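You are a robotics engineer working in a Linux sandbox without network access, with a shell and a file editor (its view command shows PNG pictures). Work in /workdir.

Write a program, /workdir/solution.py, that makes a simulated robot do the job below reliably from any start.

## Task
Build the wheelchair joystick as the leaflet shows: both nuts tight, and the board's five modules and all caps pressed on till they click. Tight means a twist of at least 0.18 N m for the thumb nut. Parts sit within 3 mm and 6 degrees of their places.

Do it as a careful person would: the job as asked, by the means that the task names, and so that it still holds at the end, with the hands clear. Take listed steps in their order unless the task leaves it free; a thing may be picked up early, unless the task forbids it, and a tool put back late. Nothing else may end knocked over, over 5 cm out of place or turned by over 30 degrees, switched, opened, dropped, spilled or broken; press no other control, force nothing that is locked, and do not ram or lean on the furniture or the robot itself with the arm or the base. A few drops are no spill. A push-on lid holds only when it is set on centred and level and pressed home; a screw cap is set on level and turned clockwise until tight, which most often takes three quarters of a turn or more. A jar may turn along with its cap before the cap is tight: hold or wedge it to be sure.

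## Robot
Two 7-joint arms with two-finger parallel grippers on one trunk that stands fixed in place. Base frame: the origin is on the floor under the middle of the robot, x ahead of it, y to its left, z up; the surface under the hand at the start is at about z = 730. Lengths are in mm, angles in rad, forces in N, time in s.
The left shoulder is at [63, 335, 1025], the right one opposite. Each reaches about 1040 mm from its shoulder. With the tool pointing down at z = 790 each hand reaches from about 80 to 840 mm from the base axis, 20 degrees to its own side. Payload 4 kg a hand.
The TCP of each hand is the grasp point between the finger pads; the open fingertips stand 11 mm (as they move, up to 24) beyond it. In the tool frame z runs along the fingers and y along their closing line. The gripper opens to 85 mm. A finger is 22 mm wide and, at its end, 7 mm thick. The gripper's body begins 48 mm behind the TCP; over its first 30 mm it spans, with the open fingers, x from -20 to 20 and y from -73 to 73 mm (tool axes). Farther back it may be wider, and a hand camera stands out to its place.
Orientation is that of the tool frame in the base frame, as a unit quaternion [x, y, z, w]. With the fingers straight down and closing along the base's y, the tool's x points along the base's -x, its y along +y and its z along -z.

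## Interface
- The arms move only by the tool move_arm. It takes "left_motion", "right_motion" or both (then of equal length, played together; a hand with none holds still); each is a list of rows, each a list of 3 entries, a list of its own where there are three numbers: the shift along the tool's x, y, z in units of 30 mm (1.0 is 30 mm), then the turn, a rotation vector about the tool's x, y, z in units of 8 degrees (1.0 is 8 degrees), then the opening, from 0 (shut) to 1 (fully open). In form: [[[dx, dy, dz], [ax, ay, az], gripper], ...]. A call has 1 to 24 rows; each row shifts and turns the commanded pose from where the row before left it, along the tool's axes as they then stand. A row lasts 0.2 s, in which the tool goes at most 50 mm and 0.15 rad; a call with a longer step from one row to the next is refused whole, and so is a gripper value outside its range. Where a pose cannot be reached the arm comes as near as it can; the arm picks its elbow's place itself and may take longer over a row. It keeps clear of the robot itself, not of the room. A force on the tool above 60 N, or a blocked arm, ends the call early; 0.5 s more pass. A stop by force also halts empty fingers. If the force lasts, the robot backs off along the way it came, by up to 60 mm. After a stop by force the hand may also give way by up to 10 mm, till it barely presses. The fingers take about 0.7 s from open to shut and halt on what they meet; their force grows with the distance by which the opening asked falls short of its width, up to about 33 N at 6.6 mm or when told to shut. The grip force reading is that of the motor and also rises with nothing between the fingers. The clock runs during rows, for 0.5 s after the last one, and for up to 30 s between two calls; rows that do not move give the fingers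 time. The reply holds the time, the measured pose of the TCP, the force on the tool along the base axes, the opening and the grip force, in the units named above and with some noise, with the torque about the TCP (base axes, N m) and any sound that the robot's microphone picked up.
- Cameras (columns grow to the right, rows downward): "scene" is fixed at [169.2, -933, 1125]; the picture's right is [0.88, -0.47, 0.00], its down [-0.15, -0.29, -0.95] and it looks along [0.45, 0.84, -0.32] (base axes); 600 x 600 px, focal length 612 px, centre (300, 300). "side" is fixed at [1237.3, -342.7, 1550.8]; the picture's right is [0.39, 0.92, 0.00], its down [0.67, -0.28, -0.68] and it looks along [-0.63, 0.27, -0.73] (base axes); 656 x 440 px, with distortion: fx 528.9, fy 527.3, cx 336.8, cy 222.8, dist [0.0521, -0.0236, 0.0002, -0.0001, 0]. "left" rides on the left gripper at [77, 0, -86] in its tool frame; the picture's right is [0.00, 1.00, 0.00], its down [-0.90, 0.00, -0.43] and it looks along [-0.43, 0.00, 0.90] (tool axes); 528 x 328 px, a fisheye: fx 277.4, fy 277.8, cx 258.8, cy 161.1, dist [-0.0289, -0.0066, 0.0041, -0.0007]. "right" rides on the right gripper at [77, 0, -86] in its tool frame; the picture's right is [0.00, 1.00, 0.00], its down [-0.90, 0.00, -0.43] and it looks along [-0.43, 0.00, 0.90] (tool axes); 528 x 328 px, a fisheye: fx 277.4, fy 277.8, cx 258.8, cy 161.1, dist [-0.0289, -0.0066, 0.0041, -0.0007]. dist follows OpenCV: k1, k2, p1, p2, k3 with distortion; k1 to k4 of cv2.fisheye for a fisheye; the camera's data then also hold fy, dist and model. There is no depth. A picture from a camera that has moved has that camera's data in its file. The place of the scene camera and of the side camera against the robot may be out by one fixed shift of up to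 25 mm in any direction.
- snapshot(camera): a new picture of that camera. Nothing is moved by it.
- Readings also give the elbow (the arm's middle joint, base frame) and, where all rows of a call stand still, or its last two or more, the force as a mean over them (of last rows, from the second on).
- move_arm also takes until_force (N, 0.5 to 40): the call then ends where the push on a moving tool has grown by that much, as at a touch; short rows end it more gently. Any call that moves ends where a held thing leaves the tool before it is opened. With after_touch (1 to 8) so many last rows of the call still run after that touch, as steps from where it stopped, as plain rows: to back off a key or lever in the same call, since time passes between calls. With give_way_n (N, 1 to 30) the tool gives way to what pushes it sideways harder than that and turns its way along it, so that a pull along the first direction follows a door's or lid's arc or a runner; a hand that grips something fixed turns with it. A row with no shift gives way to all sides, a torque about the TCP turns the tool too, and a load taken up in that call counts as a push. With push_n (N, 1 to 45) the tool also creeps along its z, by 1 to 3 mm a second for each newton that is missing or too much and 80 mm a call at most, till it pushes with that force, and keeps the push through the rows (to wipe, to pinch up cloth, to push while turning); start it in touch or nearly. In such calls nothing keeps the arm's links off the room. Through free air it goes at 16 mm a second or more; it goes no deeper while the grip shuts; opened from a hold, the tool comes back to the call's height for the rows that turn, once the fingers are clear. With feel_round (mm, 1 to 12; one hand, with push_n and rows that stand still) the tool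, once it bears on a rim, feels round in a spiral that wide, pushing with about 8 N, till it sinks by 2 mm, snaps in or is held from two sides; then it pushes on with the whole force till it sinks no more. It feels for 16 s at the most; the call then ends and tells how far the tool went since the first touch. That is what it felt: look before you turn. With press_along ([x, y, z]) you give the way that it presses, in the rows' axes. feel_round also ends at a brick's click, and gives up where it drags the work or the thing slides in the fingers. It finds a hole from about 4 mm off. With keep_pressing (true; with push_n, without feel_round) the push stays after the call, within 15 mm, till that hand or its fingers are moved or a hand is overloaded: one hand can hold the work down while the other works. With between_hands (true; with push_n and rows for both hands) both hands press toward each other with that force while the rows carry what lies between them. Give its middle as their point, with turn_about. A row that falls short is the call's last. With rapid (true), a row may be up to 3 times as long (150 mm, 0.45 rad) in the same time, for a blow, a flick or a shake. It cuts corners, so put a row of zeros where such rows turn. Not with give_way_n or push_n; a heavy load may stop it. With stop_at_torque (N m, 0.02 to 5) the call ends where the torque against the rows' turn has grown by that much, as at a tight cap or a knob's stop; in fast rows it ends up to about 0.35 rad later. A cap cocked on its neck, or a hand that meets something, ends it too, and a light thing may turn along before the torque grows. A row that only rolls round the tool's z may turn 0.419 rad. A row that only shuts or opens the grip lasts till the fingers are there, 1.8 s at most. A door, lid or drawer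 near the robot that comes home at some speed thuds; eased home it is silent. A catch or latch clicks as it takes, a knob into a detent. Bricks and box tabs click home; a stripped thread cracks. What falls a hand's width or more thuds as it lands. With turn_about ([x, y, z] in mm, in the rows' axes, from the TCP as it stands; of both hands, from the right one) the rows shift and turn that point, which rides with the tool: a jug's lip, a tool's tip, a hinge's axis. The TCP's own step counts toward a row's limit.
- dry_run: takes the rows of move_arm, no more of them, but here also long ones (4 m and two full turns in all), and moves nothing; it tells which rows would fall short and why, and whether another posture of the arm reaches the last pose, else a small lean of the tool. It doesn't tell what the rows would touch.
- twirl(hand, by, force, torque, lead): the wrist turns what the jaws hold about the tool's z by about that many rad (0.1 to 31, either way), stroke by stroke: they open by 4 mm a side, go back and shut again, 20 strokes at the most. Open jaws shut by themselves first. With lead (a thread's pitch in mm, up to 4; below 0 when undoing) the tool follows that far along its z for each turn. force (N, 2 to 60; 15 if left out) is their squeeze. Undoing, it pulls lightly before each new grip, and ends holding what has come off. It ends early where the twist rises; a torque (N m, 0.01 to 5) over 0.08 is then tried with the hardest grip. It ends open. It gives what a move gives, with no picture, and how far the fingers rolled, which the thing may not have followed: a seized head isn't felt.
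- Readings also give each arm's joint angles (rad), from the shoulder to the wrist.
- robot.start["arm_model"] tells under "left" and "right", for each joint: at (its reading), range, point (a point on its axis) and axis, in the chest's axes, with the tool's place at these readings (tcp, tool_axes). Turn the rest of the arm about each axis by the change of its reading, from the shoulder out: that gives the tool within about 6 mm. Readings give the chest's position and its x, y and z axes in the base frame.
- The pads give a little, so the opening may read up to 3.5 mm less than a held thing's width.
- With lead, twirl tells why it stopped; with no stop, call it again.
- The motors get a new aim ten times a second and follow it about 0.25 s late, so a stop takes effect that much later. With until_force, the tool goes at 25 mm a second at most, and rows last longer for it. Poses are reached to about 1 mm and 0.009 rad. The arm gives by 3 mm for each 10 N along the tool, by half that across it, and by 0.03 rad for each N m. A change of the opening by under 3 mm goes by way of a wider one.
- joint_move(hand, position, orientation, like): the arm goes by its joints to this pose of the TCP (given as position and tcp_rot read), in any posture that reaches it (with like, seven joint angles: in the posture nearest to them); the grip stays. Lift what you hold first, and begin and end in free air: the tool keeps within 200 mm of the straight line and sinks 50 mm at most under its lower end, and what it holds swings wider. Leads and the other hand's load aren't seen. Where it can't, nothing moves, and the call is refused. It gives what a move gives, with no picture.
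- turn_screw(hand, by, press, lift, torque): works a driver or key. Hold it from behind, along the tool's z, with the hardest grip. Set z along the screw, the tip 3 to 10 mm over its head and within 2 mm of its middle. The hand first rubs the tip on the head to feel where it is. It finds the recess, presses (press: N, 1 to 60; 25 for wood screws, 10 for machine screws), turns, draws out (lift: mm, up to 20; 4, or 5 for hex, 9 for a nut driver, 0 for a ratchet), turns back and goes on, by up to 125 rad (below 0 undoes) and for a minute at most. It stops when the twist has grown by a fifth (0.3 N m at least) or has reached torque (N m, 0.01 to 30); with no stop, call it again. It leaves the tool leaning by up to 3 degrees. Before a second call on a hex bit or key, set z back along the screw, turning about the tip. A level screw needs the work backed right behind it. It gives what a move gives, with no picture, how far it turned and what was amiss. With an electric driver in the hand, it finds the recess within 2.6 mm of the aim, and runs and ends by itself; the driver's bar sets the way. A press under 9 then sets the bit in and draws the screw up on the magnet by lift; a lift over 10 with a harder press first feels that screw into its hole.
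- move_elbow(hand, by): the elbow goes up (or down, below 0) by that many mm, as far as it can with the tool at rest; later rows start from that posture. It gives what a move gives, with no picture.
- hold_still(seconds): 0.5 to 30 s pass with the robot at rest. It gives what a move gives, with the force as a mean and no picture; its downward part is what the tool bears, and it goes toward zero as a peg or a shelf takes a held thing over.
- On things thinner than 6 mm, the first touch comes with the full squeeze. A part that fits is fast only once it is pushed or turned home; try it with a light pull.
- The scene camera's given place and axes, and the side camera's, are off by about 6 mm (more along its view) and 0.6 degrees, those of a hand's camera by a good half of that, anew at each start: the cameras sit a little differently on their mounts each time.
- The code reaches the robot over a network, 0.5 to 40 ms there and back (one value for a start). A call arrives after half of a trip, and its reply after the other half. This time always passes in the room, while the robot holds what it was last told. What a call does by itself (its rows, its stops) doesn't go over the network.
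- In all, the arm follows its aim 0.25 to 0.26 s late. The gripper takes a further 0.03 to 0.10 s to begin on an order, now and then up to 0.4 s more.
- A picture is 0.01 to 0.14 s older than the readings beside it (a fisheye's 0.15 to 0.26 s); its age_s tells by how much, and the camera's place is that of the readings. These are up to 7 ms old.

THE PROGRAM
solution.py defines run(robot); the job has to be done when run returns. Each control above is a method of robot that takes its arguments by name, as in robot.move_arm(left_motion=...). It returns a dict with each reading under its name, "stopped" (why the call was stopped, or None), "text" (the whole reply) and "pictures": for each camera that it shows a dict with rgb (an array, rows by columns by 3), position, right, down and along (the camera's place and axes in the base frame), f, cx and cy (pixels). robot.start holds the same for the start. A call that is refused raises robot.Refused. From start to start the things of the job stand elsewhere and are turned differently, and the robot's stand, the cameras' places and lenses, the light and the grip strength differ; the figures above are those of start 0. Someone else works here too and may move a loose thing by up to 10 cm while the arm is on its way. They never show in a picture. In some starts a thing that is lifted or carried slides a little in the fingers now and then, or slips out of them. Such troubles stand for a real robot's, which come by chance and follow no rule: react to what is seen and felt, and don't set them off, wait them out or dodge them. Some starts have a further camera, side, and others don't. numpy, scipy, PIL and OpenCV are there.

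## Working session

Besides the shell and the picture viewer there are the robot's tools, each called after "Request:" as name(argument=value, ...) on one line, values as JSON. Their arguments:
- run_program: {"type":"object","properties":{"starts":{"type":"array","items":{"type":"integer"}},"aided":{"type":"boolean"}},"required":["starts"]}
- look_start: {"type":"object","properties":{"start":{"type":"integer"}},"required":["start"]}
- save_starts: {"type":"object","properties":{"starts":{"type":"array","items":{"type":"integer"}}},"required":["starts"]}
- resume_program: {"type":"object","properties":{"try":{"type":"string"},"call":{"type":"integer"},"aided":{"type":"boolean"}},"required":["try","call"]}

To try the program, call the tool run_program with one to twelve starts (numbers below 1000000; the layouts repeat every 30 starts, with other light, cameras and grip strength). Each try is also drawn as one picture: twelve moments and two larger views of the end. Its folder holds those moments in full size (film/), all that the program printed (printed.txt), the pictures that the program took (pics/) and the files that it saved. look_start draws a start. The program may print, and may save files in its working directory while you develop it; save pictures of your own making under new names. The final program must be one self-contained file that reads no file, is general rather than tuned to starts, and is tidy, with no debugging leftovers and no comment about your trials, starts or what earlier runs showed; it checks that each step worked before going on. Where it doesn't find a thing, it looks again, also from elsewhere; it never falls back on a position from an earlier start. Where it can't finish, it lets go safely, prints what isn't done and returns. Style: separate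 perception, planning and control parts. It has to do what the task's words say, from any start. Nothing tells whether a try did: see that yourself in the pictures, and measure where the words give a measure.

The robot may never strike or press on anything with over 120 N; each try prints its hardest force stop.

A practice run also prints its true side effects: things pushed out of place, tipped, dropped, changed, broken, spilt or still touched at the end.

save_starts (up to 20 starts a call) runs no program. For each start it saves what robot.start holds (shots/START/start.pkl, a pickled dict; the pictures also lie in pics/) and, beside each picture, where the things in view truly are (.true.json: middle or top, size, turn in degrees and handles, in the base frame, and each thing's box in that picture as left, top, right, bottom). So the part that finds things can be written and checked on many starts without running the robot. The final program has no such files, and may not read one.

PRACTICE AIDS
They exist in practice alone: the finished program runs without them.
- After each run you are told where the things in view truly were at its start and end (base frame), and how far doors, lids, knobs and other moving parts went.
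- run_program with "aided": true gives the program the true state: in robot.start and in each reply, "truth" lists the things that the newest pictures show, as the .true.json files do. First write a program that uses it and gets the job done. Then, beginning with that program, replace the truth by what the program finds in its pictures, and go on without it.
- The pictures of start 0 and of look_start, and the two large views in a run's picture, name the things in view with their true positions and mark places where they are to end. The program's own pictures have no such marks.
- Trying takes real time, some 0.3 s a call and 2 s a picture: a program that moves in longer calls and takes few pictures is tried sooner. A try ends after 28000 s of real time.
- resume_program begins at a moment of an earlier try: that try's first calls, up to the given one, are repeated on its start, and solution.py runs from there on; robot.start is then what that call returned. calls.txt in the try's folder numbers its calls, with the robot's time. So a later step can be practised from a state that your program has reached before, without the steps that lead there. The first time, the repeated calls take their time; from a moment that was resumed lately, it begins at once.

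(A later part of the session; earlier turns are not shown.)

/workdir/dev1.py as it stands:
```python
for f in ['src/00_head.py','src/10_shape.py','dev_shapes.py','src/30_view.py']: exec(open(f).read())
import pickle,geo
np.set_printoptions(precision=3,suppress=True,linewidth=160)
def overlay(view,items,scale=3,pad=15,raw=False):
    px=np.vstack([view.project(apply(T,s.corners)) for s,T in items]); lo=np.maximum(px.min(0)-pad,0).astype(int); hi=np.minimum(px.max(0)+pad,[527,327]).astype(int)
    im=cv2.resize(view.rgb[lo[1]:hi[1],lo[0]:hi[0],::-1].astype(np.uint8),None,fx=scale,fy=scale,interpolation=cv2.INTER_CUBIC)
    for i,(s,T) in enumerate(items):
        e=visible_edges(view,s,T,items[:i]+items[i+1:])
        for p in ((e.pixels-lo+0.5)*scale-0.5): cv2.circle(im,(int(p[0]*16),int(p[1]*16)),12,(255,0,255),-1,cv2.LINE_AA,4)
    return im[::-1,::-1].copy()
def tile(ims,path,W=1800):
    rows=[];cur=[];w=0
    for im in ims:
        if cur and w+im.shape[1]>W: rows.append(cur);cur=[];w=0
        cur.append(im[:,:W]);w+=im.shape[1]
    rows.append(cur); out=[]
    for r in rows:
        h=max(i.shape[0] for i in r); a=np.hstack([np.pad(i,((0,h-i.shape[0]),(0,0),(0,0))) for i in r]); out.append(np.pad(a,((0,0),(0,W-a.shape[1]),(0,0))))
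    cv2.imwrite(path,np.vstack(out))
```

```bash
cd /workdir && cat src/70_job.py
```

```text
# ======================================================================================
# The job
# ======================================================================================

OVERVIEWS = ((520, -40), (580, 190), (540, 420))    # x, and y towards the hand's own side
OVERVIEW_HEIGHT = 1060.0
NUDGES = [(0, 0, 0), (0.8, 0, 0), (-0.4, 0.7, 0), (-0.4, -0.7, 0), (0, 0, 0)]    # for a part that catches on the stick
ATTEMPTS = 12                                       # grips for one part
TIGHT = 0.2                                         # the twist, in N m, that a nut is tested with


class Failure(Exception):
    """The job cannot be finished."""


class Job:
    def __init__(self, robot):
        readings = dict(robot.start)
        self.arms = {hand: Arm(robot, hand, readings) for hand in HANDS}
        self.arm, self.scene, self.refusal = self.arms["right"], Scene(), robot.Refused

    # ---- getting about

    def travel(self, goal, opening=None, rest=0, margin=None):
        arm = self.arm
        if arm.cramped:
            arm.unwind(parking(arm.hand))
        bodies = hand_bodies(max(arm.width, opening)) if opening else arm.bodies
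        route = plan_route(self.scene, arm.hand, arm.pose, arm.roll, goal, bodies, margin or (23 if arm.load else 18))
        if opening and opening != arm.opening:
            arm.move(route[:1], 25)
            arm.opening, route = opening, route[1:]
        arm.move(route, 30 if arm.load else 48, rest)

    def park(self):
        self.travel(parking(self.arm.hand))

    def use(self, hand):
        if hand != self.arm.hand:
            self.park()
            self.arm = self.arms[hand]

    def withdraw(self, distance=LOOK_BACK):
        """Draws the hand straight back till it is clear of everything, and comes to rest."""
        arm = self.arm
        T = arm.pose
        arm.move([cleared(arm.bodies, backed(T, distance), self.scene.shapes(), 8, -T[:3, 2])], 20, rest=3)

    # ---- finding things

    def overview(self):
        """Pictures of the whole table: each hand takes those of its own side, then makes room."""
        views = {}
        other = next(hand for hand in HANDS if hand != self.arm.hand)
        for hand, places in ((self.arm.hand, OVERVIEWS[2:]), (other, OVERVIEWS), (self.arm.hand, OVERVIEWS[1::-1])):
            self.arm = self.arms[hand]
            for x, y in places:
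                self.travel(tool_pose((x, y * SIDES[hand], OVERVIEW_HEIGHT), math.pi / 2 * SIDES[hand]), 85, rest=3)
                views.setdefault(hand, []).append(self.arm.look())
        return views

    def search_table(self, views):
        scene, table = self.scene, Map(sum(views.values(), []), (620, -30), (400, 700))
        if scene.leaflet.pose is None:
            scene.leaflet.pose = table.leaflet()
        search(table, scene, [part for part in scene.loose() if part.pose is None])
        return table

    def survey(self):
        """Finds everything, and calibrates each camera on a group of parts that it sees from three sides."""
        scene, views = self.scene, self.overview()
        self.search_table(views)
        for hand in sorted(HANDS, key=lambda hand: hand != self.arm.hand):
            self.use(hand)
            things = [part for part in scene.parts if part.pose is not None]
            for T in plan_calibration(scene, hand, things, self.arm.bodies):
                self.travel(T, rest=3)
                views[hand].append(self.arm.look())
            if calibrate(views[hand], things) > 0.6:
                raise Failure(f"the {hand} camera could not be calibrated")
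        if any(part.pose is None for part in scene.parts):
            self.search_table(views)
        places = [part.pose[:2, 3] for part in scene.parts if part.pose is not None]
        scene.area = cv2.convexHull(np.float32(places))
        scene.note_rest()

    def looks(self, place, distance, count):
        """Yields pictures of a place from so many sides."""
        hands = [self.arm.hand] if self.arm.load else HANDS
        options = {hand: plan_vantages(self.scene, hand, place, distance, self.arm.bodies) for hand in hands}
        self.use(min(hands, key=lambda h: options[h][0][0] + (h != self.arm.hand) if options[h] else NO_WAY))
        for T in spread_out(self.arm.hand, options[self.arm.hand], count, self.arm.roll):
            self.travel(T, None if self.arm.load else 85, rest=3)
            yield self.arm.look()

    def look_round(self, part, place, radius, distance, bar=SEEN):
        """Looks for a part on the table within radius of a place; tells whether it was found."""
        views = []
        for view in self.looks(place, distance, 2):
            views.append(view)
            search(Map(views, place, (radius + part.shape.radius,) * 2), self.scene, [part], bar)
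            if part.pose is not None:
                return True
        return False

    def look_on_assembly(self, part, bar):
        """Looks whether a part that was dropped lies on the assembly or leans against it; tells whether it does."""
        base = self.scene.base
        if part is base or not part.lifted or base.pose is None:
            return False
        x, y, _ = apply(inverse(base.pose), part.last_place)
        if abs(x) > 160 + part.shape.radius or abs(y) > 70 + part.shape.radius:
            return False
        score, T = find_perched(list(self.looks(apply(base.pose, (np.clip(x, -60, 60), 0, 0)), 170, 3)), self.scene, part)
        if score > bar:
            part.pose, part.perched = T, True
        return score > bar

    def seek(self, part):
        """Looks for a part round its last place, on the assembly, all over the table, and at whatever might be it."""
        scene = self.scene
        if part.last_place is not None and self.look_round(part, part.last_place, 150, 190):
            if part.lifted and part is not scene.base and gap(part.shape, part.pose, scene.base.shape, scene.base.pose, 3) < 1:
                self.look_on_assembly(part, 0.55)
            return
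        if self.arm.load:
            raise Setback(f"the {part.name} is not where it was")
        if self.look_on_assembly(part, 0.55):
            return
        self.park()
        table = self.search_table(self.overview())
        if part.pose is None and not self.look_on_assembly(part, 0.35):
            looks = itertools.product((SEEN, FAINT), hints(table, scene, part))
            if not any(self.look_round(part, at, 60, 110, bar) for bar, at in looks):
                raise Failure(f"the {part.name} was not found")

    def measure(self, view, part):
        """Measures a part in a view; tells whether it was there."""
        T = locate(view, self.scene, part)
        if T is None:
            part.lose(refuted=True)
        else:
            part.pose, part.last_place = T, None if part.last_place is None else T[:3, 3]
            self.scene.note_rest()
        return T is not None

    # ---- handling parts

    def plan(self, part, change_cost):
        transfer = plan_transfer(self.scene, part, {hand: change_cost * (hand != self.arm.hand) for hand in HANDS})
        if transfer is None:
            part.lose(refuted=True)
            raise Setback(f"no way was found to reach the {part.name}")
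        return transfer

    def size_up(self, wanted):
        """Looks closely at the wanted part, or at what has to be moved first; returns the transfer for that."""
        transfer = self.plan(wanted, 0.5)
        scene, part = self.scene, transfer.part
        self.use(transfer.hand)
        arm, tool, opening = self.arm, transfer.pick.tool, transfer.pick.opening
        self.travel(cleared(hand_bodies(opening), backed(tool, LOOK_BACK), scene.shapes(), 18, -tool[:3, 2]), opening, 3)
        if part.perched:
            return transfer
        view = arm.look()
        self.measure(view, part)
        review(view, scene)
        for needed in (part, wanted, scene.base):
            if needed.pose is None:
                raise Setback(f"the {needed.name} has been moved")
        transfer = self.plan(wanted, 3)
        if transfer.hand != arm.hand or transfer.part is not part:
            raise Setback(f"the {part.name} has to be reached in another way")
        return transfer

    def pick(self, transfer):
        """Grips the part of a transfer and lifts it."""
        arm, scene, part, tool, opening = self.arm, self.scene, transfer.part, transfer.pick.tool, transfer.pick.opening
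        above = cleared(hand_bodies(opening), backed(tool, 12), scene.shapes(), 8, -tool[:3, 2])
        self.travel(above, opening, 2, margin=7)
        if arm.advance(backed(tool, 3), 5, 4):
            raise Setback(f"the fingers met something beside the {part.name}")
        if part.perched:
            arm.advance(tool, 1.5, 4)
            least, most = max(4, 0.6 * transfer.width), transfer.width + 4
        else:
            arm.move([tool], 5, rest=3)
            view = arm.look()
            if not still_there(view, scene, part):
                raise Setback(f"the {part.name} is not between the fingers")
            least, most = transfer.width - 1.3, transfer.width + 1.3 + 18 * abs(tool[2, 1])
        error = (inverse(arm.pose) @ part.pose - inverse(tool) @ part.pose)[:3, 3]
        arm.set_opening(0, 2)
        if not least < arm.width < most:
            if not part.perched:
                self.tell_apart(view, part)
            raise Setback(f"the fingers did not shut on the {part.name}")
        place = transfer.spot.place if transfer.spot else pose(*part.pose[:2, 3], TABLE, yaw_of(part.pose))
        hold, width = shifted(transfer.hold, error * (1, 0, 1)), min(arm.width, transfer.width + 1)
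        arm.load = Load(part, hold, width, place, askew=part.perched)
        part.pose, part.last_place, part.ruled_out, part.lifted, part.perched = None, None, [], True, False
        arm.move([shifted(arm.pose, 22 * UP)], 11)

    def tell_apart(self, view, part):
        """Swaps a part for one that looks like it and has the width that the fingers have found."""
        for other in self.scene.loose():
            if other is not part and not other.period and abs(other.grips[0].width - self.arm.width) < 0.8:
                if match(view, other.shape, [part.pose], 3, light=0.8)[0] > 0.85:
                    part.pose, other.pose = other.pose, part.pose
                    return

    def set_down(self, spot):
        """Sets the held part down on the table at that stop."""
        arm, scene, load = self.arm, self.scene, self.arm.load
        self.travel(cleared(arm.bodies, shifted(spot.tool, 30 * UP), scene.shapes(), 8), rest=2)
        arm.advance(shifted(spot.tool, -8 * UP), 3, 3)
        arm.let_go(spot.opening)
        load.part.pose, load.part.last_place = spot.place, spot.place[:3, 3]
        self.withdraw()
        if load.askew:
            load.part.lose()

    def aim(self, part):
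        """Measures the held part and its seat; returns the stop there and the way off the seat."""
        arm, scene, load = self.arm, self.scene, self.arm.load
        for _ in range(3):
            if scene.base.pose is None:
                self.seek(scene.base)
            stops = seat_stops(scene, arm.hand, part, load.hold, load.width)
            if not stops:
                raise Setback(f"the seat of the {part.name} cannot be reached")
            stop = min(stops, key=lambda stop: stop.cost + 0.15 * abs(roll_of(arm.hand, stop.tool) - arm.roll))
            in_base = inverse(scene.base.pose @ part.seat) @ stop.tool @ load.hold
            self.travel(plan_seat_view(scene, arm.hand, part, stop.tool, arm.bodies), rest=3)
            view = arm.look()
            if self.measure(view, scene.base):
                seat, way_off = measure_seat(view, scene, part)
                stop.tool = pose(*seat[:3, 3], yaw_of(seat)) @ in_base @ inverse(load.hold)
                return replace(stop, tool=shifted(stop.tool, UP * part.thread)), way_off
        raise Setback("the base is not where it was")

    def seat(self, part):
        """Lowers the held part onto its seat; returns the stop there."""
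        arm = self.arm
        for _ in range(2):
            stop, way_off = self.aim(part)
            high, above = (cleared(arm.bodies, shifted(stop.tool, margin * way_off), self.scene.shapes(), margin, way_off)
                           for margin in (21, 7))
            self.travel(high, rest=2, margin=19)
            if not arm.advance(above, 5, 4):
                arm.settle(above)
            for count, nudge in enumerate(NUDGES if part.on_stick else NUDGES[:1]):
                tool = shifted(stop.tool, nudge)
                if count:
                    arm.move([shifted(tool, (arm.pose[2, 3] - tool[2, 3] + 4) * way_off)], 2, rest=2)
                if self.lower(part, tool, way_off):
                    return stop
            self.withdraw(10)
        raise Setback(f"the {part.name} did not go onto its seat")

    def lower(self, part, tool, way_off):
        """Goes down to tool, and works the part in where it catches; tells whether it is home."""
        arm = self.arm

        def height():
            return arm.pose[2, 3] - tool[2, 3]

        def home():
            return arm.sounds[-1:] == ["snap"] if part.clicks else -4 < height() < 2.2

        def push(force):
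            arm.advance(shifted(arm.pose, -UP * (max(height(), 0) + 3 + 0.6 * force)), 1.2, force)

        arm.sounds.clear()
        touched = arm.advance(shifted(tool, 4 * way_off), 2.5, 2.5) or arm.advance(shifted(tool, -5 * UP), 1.2, 2)
        if not touched or height() > part.rim[1]:
            return home() and part.clicks
        if not home():
            push(12 if part.clicks else 5)
        if part.on_stick and height() > part.rim[0] + 2:
            return False
        if not home() and part.period and height() > 2:
            arm.wiggle_in()
        if not home() and height() > part.rim[0] and not part.on_stick:
            arm.feel_in()
        for force in (16, 22) * part.clicks:
            if not home():
                push(force)
        return home()

    def screw_down(self, part, tool):
        """Turns a nut that stands on its thread down, stroke by stroke, till it is tight."""
        arm, wide = self.arm, self.arm.width + 8
        arm.let_go(wide)
        tool = shifted(tool, -UP * (part.thread - 2))
        first, stroke = plan_stroke(self.scene, arm.hand, tool, wide)
        if stroke < 0.6:
            raise Failure(f"there is no room to turn the {part.name}")
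        self.travel(first, rest=2, margin=3.5)
        arm.settle(first, 0.7)
        turned = 0.0
        while turned < 2 * math.pi * part.thread / THREAD_PITCH + 25:
            stopped, angle = self.stroke(first, stroke, wide, stop_at_torque=0.1)
            turned += max(2 * stopped, angle)
            if stopped and self.tighten(first, stroke, wide):
                return
        raise Failure(f"the {part.name} did not get tight")

    def stroke(self, first, angle, wide, **options):
        """Grips, turns clockwise, opens and turns back to first; tells whether and after how far it was stopped."""
        arm = self.arm
        stopped = arm.turn(angle, 0, **options)
        if arm.width < wide - 14:
            raise Setback("the nut is no longer between the fingers")
        turned = roll_of(arm.hand, first) - roll_of(arm.hand, arm.pose)
        arm.turn(-turned or 0.01, wide)
        return stopped, turned

    def tighten(self, first, stroke, wide):
        """Turns a seated nut till the fingers slip on it, more often with a weak grip; tells whether it is tight."""
        for _ in range(round(np.interp(self.arm.strength, (24, 34), (12, 3)))):
            self.stroke(first, min(stroke, 2.4), wide)
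        tight = self.arm.meets_twist(TIGHT, min(stroke, 1.2))
        self.arm.move([first], 5, rest=1)
        return tight

    def fit(self, part):
        stop = self.seat(part)
        if part.thread:
            self.screw_down(part, stop.tool)
        else:
            self.arm.let_go(stop.opening)
        self.scene.attach(part)
        self.withdraw()
        view = self.arm.look()
        if self.measure(view, self.scene.base):
            measure_fitted(view, self.scene, part)

    def recover(self):
        """Draws back after a setback and sets down what the hand still holds."""
        arm = self.arm
        if arm.load:
            self.withdraw(15)
            load, here = arm.load, arm.pose[:2, 3]
            part, start = load.part, shifted(load.place, [*here - load.place[:2, 3], 0])
            spot = plan_spot(self.scene, part, arm.hand, load.hold, load.width, start, here)
            if spot is None:
                raise Failure(f"there is no room to set the {part.name} down")
            self.set_down(spot)
        else:
            arm.set_opening(max(arm.opening, arm.width + 8) if arm.opening < arm.width else arm.opening)
            if not arm.fell_short:
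                self.withdraw(30)

    def install(self, part):
        """Brings a part to its seat, by way of a spot on the table if need be, and tries again after setbacks."""
        scene, troubled = self.scene, False
        for _ in range(ATTEMPTS):
            try:
                if troubled:
                    self.recover()
                troubled = False
                for needed in (scene.base, part):
                    if needed.pose is None:
                        self.seek(needed)
                transfer = self.size_up(part)
                self.pick(transfer)
                if transfer.spot is None:
                    return self.fit(part)
                self.set_down(transfer.spot)
            except Setback as setback:
                print(f"Setback: {setback}.")
                if part.perched:
                    part.lose()
                troubled = True
        raise Failure(f"the {part.name} could not be fitted")

    def straighten_handle(self):
        """Looks at the handle, which turns freely on the stick, and sets it across the base again if need be."""
        scene, handle = self.scene, self.scene.part("handle")
        hold, width, _ = next(holds_of(handle, TABLE))
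        for _ in range(3):
            arm, seat = self.arm, scene.base.pose @ handle.seat
            vantages = plan_vantages(scene, arm.hand, seat[:3, 3], 190, arm.bodies)
            self.travel(min(vantages, key=lambda v: v[0] + 0.3 * abs(roll_of(arm.hand, v[1]) - arm.roll))[1], 60, rest=3)
            view = arm.look()
            if not self.measure(view, scene.base):
                self.seek(scene.base)
                continue
            T = measure_turned(view, scene, handle)
            turn = wrap(yaw_of(T) - yaw_of(scene.base.pose), math.pi)
            if abs(turn) < 0.05:
                return
            stops = stops_at(arm.hand, handle.equivalents(T), hold, width, scene.shapes(scene.base), LOOK_BACK)
            if stops:
                self.travel(backed(stops[0].tool, LOOK_BACK), width + 14)
                arm.advance(stops[0].tool, 5, 4)
                arm.turn(turn, width - 2, rest=1)
                arm.let_go(width + 14)
                self.withdraw()
        raise Failure("the handle does not stand across the base")

    def build(self):
        self.survey()
        for part in self.scene.parts[1:]:
            self.install(part)
            print(f"Fitted the {part.name}.")
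        self.straighten_handle()

    def leave(self):
        """Sets down what the hand still holds, and takes it out of the way."""
        for step in (self.recover, self.recover, self.park):
            if self.arm.load or step == self.park:
                try:
                    step()
                except (Failure, Setback, self.refusal) as failure:
                    print(f"While leaving: {failure}.")


def run(robot):
    job = Job(robot)
    try:
        job.build()
        print("The joystick is built.")
    except (Failure, Setback, robot.Refused) as failure:
        missing = [part.name for part in job.scene.loose()[1:]]
        print(f"Stopped: {failure}. Not fitted: {', '.join(missing) or 'nothing'}.")
    job.leave()
```

```bash
cd /workdir && cat devlog.py spies.py x2.py ed.py lg.sh lg2.sh rv.py; cat fake.py; cat t35.py; cat t48.py
```

```text
# ---------------------------------------------------------------- development logging
import pickle as _pk, sys as _sys, time as _time, traceback as _tb
_LOG = open('log.txt', 'w'); _PICS = open('views.pkl', 'wb'); _MOVES = open('moves.pkl', 'wb'); _S = dict(job=None, n=0, calls=0, t=0)
def log(*a):
    print(*a, file=_LOG, flush=True)
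def _where(skip=2):
    f = _sys._getframe(skip); names = []
    while f and len(names) < 6:
        n = f.f_code.co_name
        if n in ('build', 'run'): break
        if n not in ('play', 'install', '_wrapped', 'call'): names.append(n)
        f = f.f_back
    return '.'.join(names[::-1])
def _f(v, n=1): return '[' + ' '.join('%.*f' % (n, x) for x in v) + ']'
class _Robot:
    def __init__(s, r): s.r = r; s.start = r.start; s.Refused = r.Refused
    def __getattr__(s, name):
        def call(**kw):
            rep = getattr(s.r, name)(**kw); _S['calls'] += 1
            h = 'left' if 'left_motion' in kw or kw.get('camera') == 'left' or kw.get('hand') == 'left' else 'right'
            _S['t'] = rep.get('t', _S['t'])
            if name == 'snapshot':
                job = _S['job']; arm = job.arms.get(kw['camera']); sc = job.scene; pic = dict(rep['pictures'][kw['camera']])
                pic['rgb'] = cv2.imencode('.png', pic['rgb'])[1]
                if arm:
                    pic.update(tcp=arm.reading('position'), width=min(85., arm.width), hand=h, name=_where(), truth=rep.get('truth', []), t=_S['t'], call=_S['calls'],
                           mount=arm.mount.pose.copy(), load=(arm.load.part.name, arm.load.hold.copy()) if arm.load else None,
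                           belief={p.name: p.pose for p in (*sc.parts, sc.rest, sc.leaflet)}, fitted=[p.name for p in sc.parts if p.fitted])
                    _pk.dump(pic, _PICS); _PICS.flush()
                log('#%d t%.0f PIC %d %s %s' % (_S['calls'], _S['t'], _S['n'], h, _where())); _S['n'] += 1; _S['truth'] = rep.get('truth', [])
            else:
                _pk.dump(dict(name=name, kw=kw, where=_where(), hand=h, aim=_S.get('aim'), rep={k: v for k, v in rep.items() if k not in ('pictures',)}), _MOVES); _MOVES.flush()
                o = ' '.join('%s=%s' % (k, round(v, 2) if isinstance(v, float) else v) for k, v in kw.items() if 'motion' not in k)
                extra = [l for l in rep['text'].splitlines() if l.startswith('heard') or 'short' in l or 'felt' in l]
                R = Rotation.from_quat(rep[h + '_tcp_rot']).as_matrix()
                log('#%d t%.0f %s %s r%d %s p%s y%.2f w%.1f F%s Tz%.2f %s %s' % (_S['calls'], _S['t'], h[0], _where(), len(kw.get(h + '_motion', [])), o, _f(rep[h + '_position']) + (' e' + _f(rep[h + '_position'] - _S['aim'][:3, 3]) if _S.get('aim') is not None and np.linalg.norm(rep[h + '_position'] - _S['aim'][:3, 3]) < 15 else ''),
                    math.atan2(-R[1, 0], -R[0, 0]), rep[h + '_gripper_width'], _f(rep.get(h + '_mean force', rep[h + '_wrist_force'])), rep[h + '_wrist_torque'][2],
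                    'STOP ' + rep['stopped'][:150] if rep['stopped'] else '', ' | '.join(extra)[:300]))
            return rep
        return call
def _spy(name, show):
    old = globals()[name]
    def _wrapped(*a, **k):
        t = _time.process_time(); out = old(*a, **k)
        try: log('   >', name, show(out, *a, **k), 'cpu %.1f' % (_time.process_time() - t))
        except Exception as e: log('   >', name, 'logerr', repr(e))
        return out
    globals()[name] = _wrapped
def _p(T): return 'None' if T is None else '%s yaw %.1f lean %.1f' % (_f(T[:3, 3]), math.degrees(yaw_of(T)), math.degrees(lean_of(T)))
def _true(T):
    if T is None: return ''
    t = min(_S.get('truth') or [None], key=lambda t: t and math.dist(t['centre'][:2], T[:2, 3]) + 0.3 * abs(t['foot_top_z'][0] - T[2, 3]))
    return '' if t is None else 'TRUE %s %s z%.0f yaw %.0f tilt %.0f' % (t['name'], _f(t['centre'][:2], 0), t['foot_top_z'][0], t['yaw'], t['tilt'])
exec(open('/workdir/spies.py').read())
_print = print
def print(*a, **k):
    _print(*a, **k)
    if 'file' not in k: _print('***', *a, file=_LOG, flush=True)
_init = Job.__init__
def _job_init(self, robot): _init(self, robot); _S['job'] = self
Job.__init__ = _job_init
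_rows = Arm.rows
def _arm_rows(self, poses, step): _S['aim'] = poses[-1]; return _rows(self, poses, step)
Arm.rows = _arm_rows
_run = run
def run(robot):
    try: _run(_Robot(robot))
    except Exception: print(_tb.format_exc())
    print('time %.0f calls %d pics %d cpu %.0f' % (_S['t'], _S['calls'], _S['n'], _time.process_time()))
_spy('locate', lambda T, view, scene, thing: '%s %s moved %s %s' % (thing.name, _p(T), '' if T is None else _f((T - thing.pose)[:2, 3]), _true(T)))
_spy('calibrate', lambda r, views, things: 'residual %.2f mount %s %s' % (r, _f((inverse(Mount().pose) @ views[0].mount.pose)[:3, 3]), _f(np.degrees(turn_of(inverse(Mount().pose) @ views[0].mount.pose)), 2)))
_spy('review', lambda gone, *a: [t.name for t in gone])
_spy('search', lambda r, table, scene, wanted, *a: ''.join('\n        %s %s %s' % (t.name, _p(t.pose), _true(t.pose)) for t in wanted) if len(wanted) < 4 else 'missing %s' % [t.name for t in wanted if t.pose is None])
_spy('measure_seat', lambda r, view, scene, part: '%s off %s %s' % (part.name, _f((inverse(scene.base.pose @ part.seat) @ r[0])[:3, 3], 2), _p(r[0])))
_spy('plan_transfer', lambda t, scene, part, a: part.name + (' none' if t is None else ' %s cost %.1f open %.1f %s' % (t.hand, t.pick.cost, t.pick.opening, 'ferry to ' + _f(t.spot.tool[:2, 3], 0) if t.spot else '')))
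_spy('plan_stroke', lambda r, *a: '%.2f' % r[1])
_spy('still_there', lambda r, view, scene, part: '%s %s score %.2f off %s' % (part.name, r, *(lambda m: (m[0], _f((m[1] - part.pose)[:2, 3])))(match(view, part.shape, [part.pose], 8, scene.shapes(part), light=0.8))))
_spy('measure_fitted', lambda T, view, scene, part: '%s %s' % (part.name, 'None' if T is None else _p(inverse(scene.base.pose @ part.seat) @ T)))
_spy('measure_turned', lambda T, view, scene, part: '%s %s' % (part.name, _p(inverse(scene.base.pose @ part.seat) @ T)))
def _close(self, part):
    arm = self.arm
    T = min(plan_vantages(self.scene, arm.hand, part.pose[:3, 3], 87, arm.bodies), key=lambda v: v[0] + 0.2 * abs(roll_of(arm.hand, v[1]) - arm.roll))[1]
    self.travel(T, 34, rest=3)
    if not self.measure(arm.look(), part): raise Setback('close look failed')
def _topple(self, part, times):
    """lays a part down by the reverse of the righting move"""
    sc = self.scene
    for k in range(times):
        if part.pose is None: self.seek(part); _close(self, part)
        def plan(p):
            opts = []
            widths = {g.yaw: g.width for g in part.grips}
            T = part.pose; middle = apply(T, part.shape.middle)
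            for same, (yaw, width), flip in itertools.product(part.equivalents(T), list(widths.items())[:1], (0, math.pi)):
                closing = (same @ pose(yaw=yaw + flip))[:3, 1]; after = part.resting(rigid(turn=math.pi / 2 * closing) @ T)
                if abs(closing[2]) > 0.1 or after[2, 2] > T[2, 2] - 0.5: continue
                tips = pose(*middle, math.atan2(-closing[0], closing[1])) @ rigid(turn=(0, -0.55, 0)) @ DOWNWARD @ pose(z=6)
                for lying in (np.eye(4), after @ inverse(T)):
                    tips = shifted(tips, lying[2, :3] * max(0, TABLE + 2 - apply(lying @ tips, [(-11, 0, 0), (11, 0, 0)])[:, 2].min()))
                hold = inverse(backed(tips, finger_tip(width))) @ T
                for hand in HANDS:
                    for pick in stops_at(hand, [T], hold, width, sc.shapes(part), LOOK_BACK):
                        opts.append((pick.cost + 0.3 * (hand != self.arm.hand) + 0.1 * abs(roll_of(hand, pick.tool) - math.pi), Transfer(part, hand, pick, hold, width), shifted(after, [*T[:2, 3], 0])))
            for _, t, after in sorted(opts, key=lambda o: o[0])[:3]:
                t.spot = plan_spot(sc, part, t.hand, t.hold, t.width, after, WORK_PLACE)
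                if t.spot: return t
            raise Setback('no way to topple')
        self.plan = plan
        try: self.set_down(self.pick(part).spot)
        finally: del self.plan
        part.lose()
def _right(self, part):
    troubled = False
    for _ in range(6):
        try:
            if troubled: self.recover()
            troubled = False
            if part.pose is None: self.seek(part); _close(self, part)
            if lean_of(part.pose) < 0.3: return print('upright', part.name)
            self.set_down(self.pick(part).spot); part.lose()
        except Setback as e: print('Setback', e); troubled = True
def _lane_topple(self, names):
    for n, times in names:
        part = self.scene.part(n)
        try:
            _topple(self, part, times); print('toppled', n, times)
        except Setback as e: print('Setback (toppling)', n, e); self.recover()
        try: _right(self, part)
        except Failure as e: print('Failure', e)
def _tighten(self, first, stroke, wide):
    arm = self.arm; second = _S.setdefault('nuts', 0); _S['nuts'] += 1
    def yaw(tag):
        arm.look(); t = [t for t in _S['truth'] if 'nut' in t['name'] and math.dist(t['centre'][:2], arm.pose[:2, 3]) < 14]
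        log('XX %s yaw %s' % (tag, t[0]['yaw'] if t else None))
    def back(w=wide, to=None):
        arm.turn(roll_of(arm.hand, arm.pose) - roll_of(arm.hand, first) or 0.01, w, rest=1); arm.move([first if to is None else to], 5, rest=1)
    a = min(stroke, 2.4)
    def rows(step, n): return [arm.row(turn=(0, 0, step))] * n
    def fast():
        for i in range(3): arm.turn(a, 0); back()
        yaw('fast')
    def medium():
        for i in range(2): arm.set_opening(0); arm.play(rows(0.15, int(a / 0.15))); back()
        yaw('medium')
    def rapid():
        for i in range(3): arm.set_opening(0); arm.play(rows(0.45, int(a / 0.45)), rapid=True); back()
        yaw('rapid')
    def flying():
        for i in range(4):
            back(wide + 12); arm.opening = 0; arm.play(rows(0.3 + 0.03 * i, int(a / 0.41))); back()
        yaw('flying')
    def jerks():
        arm.set_opening(0); arm.play((rows(0.2, 1) + [arm.row()]) * int(a / 0.2)); back(); yaw('jerks')
    def offset(dx, dy):
        for i in range(2):
            back(wide + 4, first @ pose(dx, dy)); arm.set_opening(0); arm.play(rows(0.3, 4)); back(wide + 4)
        yaw('offset %d %d' % (dx, dy))
    def high():
        for i in range(2): back(wide, shifted(first, UP * 6)); arm.turn(a, 0); back()
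        yaw('high')
    def lean():
        for i in range(2): arm.set_opening(0); arm.play([arm.row(turn=(0.03, 0, 0))] + rows(0.3, 4)); back()
        yaw('lean')
    def top(push):
        up = shifted(first, UP * 16); back(wide, up); arm.set_opening(11, 2); arm.advance(shifted(up, -UP * 10), 2, 3)
        arm.play([arm.row()] * 3 + rows(0.15, 6), push_n=push); T = arm.reading('wrist_torque')[2]; arm.move([shifted(arm.pose, UP * 15)], 5); back(wide, up); back(); yaw('top %d T%.2f' % (push, T))
    yaw('stopped'); fast(); fast()
    for f in ([medium, rapid, jerks, flying, high, lambda: offset(4, 0), lambda: offset(0, 2), lean, lambda: top(25), lambda: top(40)] if not second else
              [lambda: offset(0, 2), lambda: offset(-4, 0), flying, lean, high, rapid, jerks, fast, fast, lambda: top(30)]):
        try: f()
        except Setback as e: log('XX setback', e)
    return True
Job.tighten = _tighten
def _build(self):
    x = _S.get('lane') or self.arm.pose[0, 3]
    self.survey(); b = self.scene.base.pose
    near = lambda x, y: math.dist(b[:2, 3], (x, y)) < 12
    if near(583, -76):
        for n in ('cover', 'first thumb nut', 'second thumb nut'): self.install(self.scene.part(n))
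    elif near(506, -24): _lane_topple(self, [('red cap', 1), ('fuse', 1), ('stick unit', 1), ('blue cap', 2), ('relay', 2)])
    elif near(543, -17): _lane_topple(self, [('first thumb nut', 1), ('radio module', 1), ('handle cap', 2), ('buzzer', 2), ('display', 1)])
    else: _lane_topple(self, [('centring cone', 2), ('second thumb nut', 2), ('fuse', 2), ('display', 2), ('radio module', 2)])
Job.build = _build
def sub(path,old,new,count=1):
    p='/workdir/src/'+path; s=open(p).read()
    assert s.count(old)>=1,(path,old[:60])
    assert count!=1 or s.count(old)==1,('many',path,old[:60])
    open(p,'w').write(s.replace(old,new))
def between(path,start,end,new):
    """replaces from start up to (not including) end"""
    p='/workdir/src/'+path; s=open(p).read(); i=s.index(start); j=len(s) if end is None else s.index(end,i+1)
    open(p,'w').write(s[:i]+new+s[j:])
#!/bin/sh
# lg.sh RUN_START from to : compact log between two patterns / line numbers
f=runs/$(echo $1 | sed 's/_/_start/')/log.txt
sed -n "$2,$3p" $f | sed -e 's/STOP stopped in row \([0-9]*\) ([a-z]* hand): the force on the tool changed by as much as was asked[^|]*lies o[a-z ]*/TOUCH\1 /; s/ cpu [0-9.]*$//; s/ lean 0.0//; s/  */ /g; s/until_force/uf/; s/fit.seat.//' | cut -c1-${4:-190}
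#!/bin/sh
# perception story of a run
grep -h "PIC\|locate\|TRUE\|\*\*\*\|short\|STOP.*block\|still_there.*False" runs/$(echo $1 | sed 's/_/_start/')/log.txt | sed -n "$2,$3p" | sed -e 's/ cpu [0-9.]*$//; s/  */ /g; s/^#[0-9]* t[0-9]* //; s/moved \[[^]]*\]//; s/\.0\b//g; s/_lane_topple.//; s/_build.//; s/ > //' | awk '/^PIC/{printf "\n%s %s ",$2,$4; next}{printf "%s | ",substr($0,1,150)}'
"""loads the views of a run"""
exec(open('/workdir/dev.py').read())
import glob
def rundir(r):
    r=str(r); return r if '/' in r else sorted(glob.glob('/workdir/runs/%s_start%s'%(('*',r) if '_' not in r else tuple(r.split('_')))))[-1]
def views(r):
    out=[]; f=open(rundir(r)+'/views.pkl','rb'); parts={p.name:p for p in make_parts()}
    while True:
        try: p=pickle.load(f)
        except Exception: break
        p['rgb']=cv2.imdecode(p['rgb'],1); m=Mount(); m.pose=p['mount']
        v=View(p,p['tcp'],p['width'],m,[(parts[p['load'][0]].shape,p['load'][1])] if p['load'] else [])
        v.raw=p; v.name=p['name']; v.hand=p['hand']; v.truth=p['truth']; v.i=len(out); out.append(v)
    return out
def scene_of(v):
    sc=Scene()
    for p in (*sc.parts,sc.rest,sc.leaflet): p.pose=v.raw['belief'].get(p.name)
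    for p in sc.parts:
        if p.name in v.raw['fitted']: sc.attach(p)
    return sc
def img(v,label=None,crop=None):
    im=v.rgb[::-1,::-1,::-1].astype(np.uint8).copy()
    if crop: x0,y0,x1,y1,s=crop; im=cv2.resize(im[y0:y1,x0:x1],None,fx=s,fy=s,interpolation=cv2.INTER_CUBIC)
    cv2.putText(im,label or '%d %s'%(v.i,v.name[-28:]),(5,im.shape[0]-8),0,0.5,(0,0,255),1,cv2.LINE_AA); return im
if __name__=='__main__' and len(sys.argv)>1 and sys.argv[0]=='rv.py':
    ims=[]; crop=None
    for a in sys.argv[1:]:
        if a.startswith('c='): crop=tuple(map(int,a[2:].split(','))); continue
        r,idx=a.split(':'); V=views(r); ims+=[img(V[int(i)],'%s:%s %s'%(r,i,V[int(i)].name[-22:]),crop) for i in idx.split(',')]
    tile(ims,'/workdir/tmp/a.png',1600)
"""Kinematic stand-in for the robot (development only)."""
exec(open('data.py').read())
CAM=geo.start(0)['pictures']['left']
class Refused(Exception): pass
class Fake:
    Refused=Refused
    def __init__(s,layout,poses,seed=0,events=None):
        s.rng=np.random.default_rng(seed); st=geo.start(layout); s.t=0; s.snaps=0; s.events=events or {}
        s.T={h:rigid(st[h+'_position'],Rotation.from_quat(st[h+'_tcp_rot']).as_rotvec()) for h in HANDS}
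        s.roll={h:math.pi-SIDES[h]*st[h+'_joint angles'][6] for h in HANDS}
        s.roll={h:s.roll[h]+wrap(roll_of(h,s.T[h])-s.roll[h]) for h in HANDS}
        s.w={h:85. for h in HANDS}; s.held={h:None for h in HANDS}; s.torque=0
        s.sc=Scene(); s.all=s.sc.parts+[s.sc.rest,s.sc.leaflet]
        for p in s.all: p.pose=poses[p.name].copy(); p.on=False; p.angle=0; p.snapped=False
        s.M={h:Mount() for h in HANDS}
        for h in HANDS: s.M[h].pose=s.M[h].pose@rigid(s.rng.normal(0,[1.5,1.5,3]),s.rng.normal(0,0.004,3))
        s.start=s.reply(); s.hits={}; s.carried=0; s.lifts=0
    def reply(s,stopped=None,heard=()):
        r={'stopped':stopped,'text':'\n'.join('heard: '+x for x in heard),'t':s.t,'pictures':{}}
        for h in HANDS:
            r.update({h+'_position':s.T[h][:3,3].round(1).tolist(),h+'_tcp_rot':Rotation.from_matrix(s.T[h][:3,:3]).as_quat().round(3).tolist(),h+'_gripper_width':s.w[h],
                h+'_grip_force':30.0,h+'_joint angles':[0]*5+[1.0]+[SIDES[h]*(math.pi-s.roll[h])],h+'_wrist_torque':[0,0,s.torque],h+'_wrist_force':[0,0,0]})
        return r
    def seat_of(s,p):
        for q in s.sc.parts[1:]:
            if q is p or (q.thread and p.thread):
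                S=s.sc.base.pose@q.seat
                if math.dist(S[:2,3],p.pose[:2,3])<3: return S
    def support(s,p):
        S=s.seat_of(p)
        if S is not None: return S[2,3]+p.thread*(1-min(1,p.angle/38.7))
        if p.name=='circuit board' and math.dist(p.pose[:2,3],s.sc.rest.pose[:2,3])<10: return TABLE+14
        return TABLE
    def put(s,p,T):
        if p is s.sc.base:
            for q in s.sc.parts:
                if q.on: q.pose=T@inverse(p.pose)@q.pose
        p.pose=T
    def move_arm(s,left_motion=None,right_motion=None,until_force=None,stop_at_torque=None,**kw):
        h='left' if left_motion else 'right'; rows=left_motion or right_motion; assert 1<=len(rows)<=24; heard=[]; s.t+=0.5
        for d,a,g in rows:
            d=np.array(d)*30; a=np.radians(np.array(a)*8); assert 0<=g<=1 and np.linalg.norm(d)<=50 and np.linalg.norm(a)<=(0.419 if not a[:2].any() and not d.any() else 0.15),(d,a)
            s.t+=max(0.2,np.linalg.norm(d)/25 if until_force else 0); T0=s.T[h]; T=T0@rigid(d,a)
            if s.held[h] and g*85>s.w[h]+1:
                p=s.held[h][0]; s.held[h]=None; s.torque=0; z=s.support(p)
                if p.pose[2,2]>0.9 and p.pose[2,3]-z>2: print('   FAKE dropped',p.name,p.pose[2,3]-z)
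                s.put(p,pose(*p.pose[:2,3],z,yaw_of(p.pose)) if p.pose[2,2]>0.9 else shifted(p.resting(p.pose),[*p.pose[:2,3],0])); p.on=s.seat_of(p) is not None
            if not s.held[h]:
                w0=s.w[h]; s.w[h]=g*85
                for p in s.sc.parts:
                    H=inverse(T0)@p.pose
                    if np.linalg.norm(H[:3,3])>90: continue
                    P=apply(H,p.shape.edges(apply(inverse(H),[300,0,0]))[0]); P=P[(abs(P[:,0])<11)&((abs(P[:,1])<w0/2+8)|(p.name!="handle"))&(P[:,2]<finger_tip(max(0,w0-14))-0.2)&(P[:,2]>-12)]
                    if len(P)>3 and abs(P[:,1]).max()<w0/2+1 and g*85<np.ptp(P[:,1]) and (not p.on or p.thread or np.ptp(P[:,1])>15):
                        wd=np.ptp(P[:,1]); wd=min([gr.width for gr in p.grips if abs(gr.width-wd)<(2.5 if p.name!='gaiter' else 20)] or [wd])
                        H[1,3]-=(P[:,1].max()+P[:,1].min())/2; s.held[h]=(p,H); s.w[h]=wd; p.on=False; s.lifts+=1; s.carried=0; break
            w=np.linalg.norm(wrist_of(h,T))
            if w>725 or w<250: s.hits['reach %s'%h]=round(w)
            s.roll[h]+=wrap(roll_of(h,T)-s.roll[h])
            if not -0.1<s.roll[h]<6.38: s.hits['roll %s'%h]=round(s.roll[h],2)
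            s.T[h]=T; bodies=hand_bodies(s.w[h]); p=None
            if s.held[h]:
                p,H=s.held[h]; s.put(p,T@H); s.carried+=np.linalg.norm(d)
                ev=s.events.get(s.lifts)
                if ev and s.carried>ev[1]:
                    del s.events[s.lifts]
                    if ev[0]=='slip':
                        s.held[h]=None; s.w[h]=0; s.put(p,pose(*p.pose[:2,3],TABLE,yaw_of(p.pose))@(ev[2] if len(ev)>2 else np.eye(4))); print('   FAKE slip',p.name); return s.reply('the held thing left the tool')
                    if ev[0]=='slide': s.held[h]=(p,ev[2]@H); print('   FAKE slide',p.name)
                    if ev[0]=='base': s.put(s.sc.base,s.sc.base.pose@ev[2]); print('   FAKE base moved')
                if p.thread and s.seat_of(p) is not None and not d.any() and p.pose[2,3]<s.support(p)+1:
                    p.angle+=a[2]; s.held[h]=(p,inverse(T)@shifted(p.pose,UP*(s.support(p)-p.pose[2,3]))); s.torque=0.3*(p.angle>38.7)
                    if s.torque and stop_at_torque: return s.reply('torque')
                under=s.support(p)-min(p.pose[2,3],p.pose[2,3] if p.pose[2,2]>0.95 else apply(p.pose,p.shape.points)[:,2].min())
                if under>0 and d.any() and T[2,3]<T0[2,3]:
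                    s.T[h]=shifted(T,UP*under); s.put(p,s.T[h]@H)
                    if not until_force: s.hits['ram '+p.name]=under
                    elif until_force>10 and p.clicks: heard=['snap']; p.snapped=True
                    if until_force: return s.reply('force',heard)
                if s.seat_of(p) is None and p.pose[2,3]>s.support(p)+3: bodies=bodies+[(p.shape,H)]
            for q in s.all:
                if q is not p and not(p is s.sc.base and q.on) and not (getattr(q,'thread',0) and q.on and s.w[h]<26) and clearance(bodies,s.T[h],[(q.shape,q.pose)],0.3)<0.3: s.hits['hit %s %s'%(q.name,p.name if p else '')]=round(s.t)
            o='left' if h=='right' else 'right'
            if np.linalg.norm((s.T[h]-s.T[o])[:2,3])<170: s.hits['arms']=round(s.t)
        return s.reply(None,heard)
    def twirl(s,hand,**kw):
        s.held[hand]=None; s.w[hand]=33; s.torque=0; return s.reply('the twist at the wrist rose to the torque asked for')
    def joint_move(s,hand,position,orientation,like):
        s.T[hand]=rigid(position,Rotation.from_quat(orientation).as_rotvec()); s.roll[hand]=roll_of(hand,s.T[hand]); return s.reply()
    def snapshot(s,camera):
        h=camera; s.snaps+=1; C=s.T[h]@Mount().pose
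        pic=dict(CAM,right=C[:3,0],down=C[:3,1],along=C[:3,2],position=C[:3,3]); v=View(pic,s.T[h][:3,3],s.w[h],s.M[h])
        sc=[(hand_shape(round(s.w[h])),s.T[h])]+[(p.shape,p.pose) for p in s.all if p is not s.sc.leaflet]+[(SHEET,s.sc.leaflet.pose)]
        im=blur(draw(v,sc)[0],0.8)*1.02+s.rng.normal(0,2,(328,528,3)); pic['rgb']=np.clip(im,0,255).astype(np.uint8)
        return {'pictures':{h:pic}}
SHEET=Shape().box((0,3),span(420),(0,297),(150,150,160)).finish()
def layout_poses(n):
    return pickle.load(open('tmp/layouts.pkl','rb'))[n]
def report(f):
    bad=[]
    for p in f.sc.parts[1:]:
        S=f.seat_of(p)
        if S is None or abs(p.pose[2,3]-S[2,3])>1 or (p.clicks and not p.snapped) or (p.period and abs(wrap(yaw_of(p.pose)-yaw_of(S),p.period))>0.05): bad.append(p.name)
    return 't %.0f snaps %d lifts %d bad %s hits %s'%(f.t,f.snaps,f.lifts,bad,f.hits)
if __name__=='__main__':
    for n in map(int,sys.argv[1:]):
        t=time.time(); f=Fake(n,layout_poses(n),n); run(f); print('LAYOUT',n,'cpu %.0f'%(time.time()-t),report(f),flush=True)
exec(open('dev.py').read())
L=pickle.load(open('tmp/layouts30.pkl','rb'))
class J(Job):
    def __init__(s): s.scene=Scene(); s.arm=type('A',(),dict(hand='right'))()
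def scene_for(n):
    j=J(); sc=j.scene
    for p in sc.parts+[sc.rest,sc.leaflet]: p.pose=L[n][p.name].copy()
    sc.area=cv2.convexHull(np.float32([p.pose[:2,3] for p in sc.parts])); return j
if __name__=='__main__' and sys.argv[0]=='t35.py':
  for n in map(int,sys.argv[1:]):
    j=scene_for(n); sc=j.scene; out=[]; t0=time.time()
    for p in sc.parts[1:]:
        for k in range(5):
            try: t=j.plan(p,0.5)
            except Setback: out.append('NOWAY %s %s'%(p.name,p.pose[:2,3].round())); break
            j.arm.hand=t.hand
            if t.spot is None:
                if t.pick.cost>3: out.append('dear %s %.1f'%(p.name,t.pick.cost))
                break
            if t.part is not p and k: out.append('LOOP %s %s %.2f'%(p.name,p.pose[:2,3].round(),yaw_of(p.pose))); break
            out.append('%s%s'%(t.part.name,'(%.1f)'%t.pick.cost if t.pick.cost>3 else '')); t.part.pose=t.spot.place
        sc.attach(p)
    print(n,'%.0fs'%(time.time()-t0),out,flush=True)
exec(open('/workdir/rv.py').read().split("if __name__")[0])
def outline(v,sh,T,size=200):
    im=v.rgb[...,::-1].astype(np.uint8); u,w=v.project(apply(T,sh.middle)[None])[0]; h=int(max(40,sh.radius*1.4)); s=size/(2*h)
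    a=cv2.resize(cv2.getRectSubPix(im,(2*h,2*h),(float(u),float(w))),(size,size),interpolation=cv2.INTER_CUBIC)
    for p in visible_edges(v,sh,T).pixels[::2]: cv2.circle(a,tuple(((p-(u,w))*s+size/2).astype(int).tolist()),0,(255,0,255),-1)
    return a[::-1,::-1].copy()
if sys.argv[0]=='t48.py':
  ims=[]
  for r,idx,n in (('019_87',(25,26),'circuit board'),('019_62',(30,31),'circuit board'),('019_66',(89,),'gaiter'),('019_87',(25,26),'cover'),('019_87',(25,26),'fuse')):
    V=views(r); vs=[V[i] for i in idx]; sc=scene_of(vs[0]); p=sc.part(n); p.pose=None; t=time.time()
    s,e,T=find_perched(vs,sc,p); L=inverse(sc.base.pose)@T
    print(r,n,'score %.2f share %.2f'%(s,e),apply(T,p.shape.middle).round(1),'yaw %.0f lean %.0f'%(np.degrees(yaw_of(T)),np.degrees(lean_of(T))),'cpu %.0f'%(time.time()-t),flush=True)
    ims+=[outline(v,p.shape,T,300) for v in vs]
  tile(ims,'/workdir/tmp/a.png',1500)
```

```bash
cd /workdir; ls runs | tail -30
```

```text
015_start7
015_start8
016_start12
016_start14
016_start4
016_start8
017_start12
017_start14
017_start4
017_start8
018_start60
018_start62
018_start63
018_start67
018_start77
018_start78
018_start81
018_start82
019_start60
019_start62
019_start64
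019_start66
019_start69
019_start73
019_start75
019_start76
019_start79
019_start80
019_start83
019_start87
```

```bash
cd /workdir && export OMP_NUM_THREADS=1 OPENBLAS_NUM_THREADS=1 && cat dev.py data.py | head -40; (python3 fake.py 2 > tmp/f2.txt 2>&1 &) ; python3 t35.py 0 2 3 6 7 17 18 21 22 27 2>&1 | tail -20; cat tmp/f2.txt
```

```text
import glob as _g
for f in sorted(_g.glob('/workdir/src/*.py')): exec(compile(open(f).read(),f,'exec'))
import pickle,geo,time,sys
np.set_printoptions(precision=3,suppress=True,linewidth=160)
_s=open('/workdir/dev1.py').read(); exec(_s[_s.index('def overlay'):])
NAMES={'joystick base':'base','joystick cover':'cover','plug-in fuse':'fuse','stick gaiter':'gaiter','goalpost handle':'handle'}
def tpose(t): return pose(*t['centre'][:2],t['foot_top_z'][0],np.radians(t['yaw']))
def allpx(v): 
    U,V=np.meshgrid(np.arange(528.),np.arange(328.)); return np.stack([U,V],-1)
def draw(v,scene):
    px=allpx(v); d,c,o=render(scene,v.eye,v.rays(px.reshape(-1,2))); return c.reshape(328,528,3),o.reshape(328,528)
exec(open('dev.py').read())
def load(run,mounts=None):
    pics=pickle.load(open(run+'/pics.pkl','rb')); M=mounts or {h:Mount() for h in HANDS}; V=[]
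    for p in pics:
        v=View(p,p['tcp'],p['width'],M[p['hand']]); v.name=p['name']; v.hand=p['hand']; v.truth=p.get('truth',[]); V.append(v)
    return V
def alltruth(V):
    th={}
    for v in V:
        for t in v.truth: th[(t['name'],tuple(t['centre']))]=t
    return [th[k] for k in sorted(th)]
0 50s ['base', 'circuit board', 'buzzer', 'fuse', 'radio module', 'cover', 'red cap', 'yellow cap', 'gaiter']
2 40s ['centring cone', 'circuit board', 'fuse', 'radio module', 'relay', 'cover', 'green cap', 'yellow cap']
3 61s ['circuit board', 'buzzer', 'radio module', 'display', 'relay', 'cover', 'second thumb nut', 'gaiter ring', 'handle(3.1)']
6 46s ['buzzer', 'radio module', 'relay', 'blue cap', 'red cap', 'yellow cap']
7 53s ['circuit board', 'fuse', 'radio module', 'display', 'cover', 'first thumb nut', 'blue cap', 'yellow cap']
17 29s ['base', 'centring cone', 'circuit board', 'buzzer', 'cover', 'green cap', 'handle cap']
18 36s ['base', 'cover(3.6)', 'handle']
21 41s ['display', 'relay', 'gaiter', 'handle', 'handle cap']
22 52s ['circuit board', 'buzzer', 'radio module', 'display', 'relay', 'cover', 'second thumb nut', 'green cap', 'yellow cap']
27 31s ['centring cone', 'cover', 'blue cap', 'red cap', 'gaiter ring']
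Fitted the stick unit.
Fitted the centring cone.
Fitted the circuit board.
Fitted the buzzer.
Fitted the fuse.
Fitted the radio module.
Fitted the display.
Fitted the relay.
Fitted the cover.
Fitted the first thumb nut.
Fitted the second thumb nut.
Fitted the blue cap.
Fitted the red cap.
Fitted the green cap.
Fitted the yellow cap.
Fitted the gaiter.
Fitted the gaiter ring.
Fitted the handle.
Fitted the handle cap.
The joystick is built.
LAYOUT 2 cpu 292 t 930 snaps 103 lifts 74 bad [] hits {}
```

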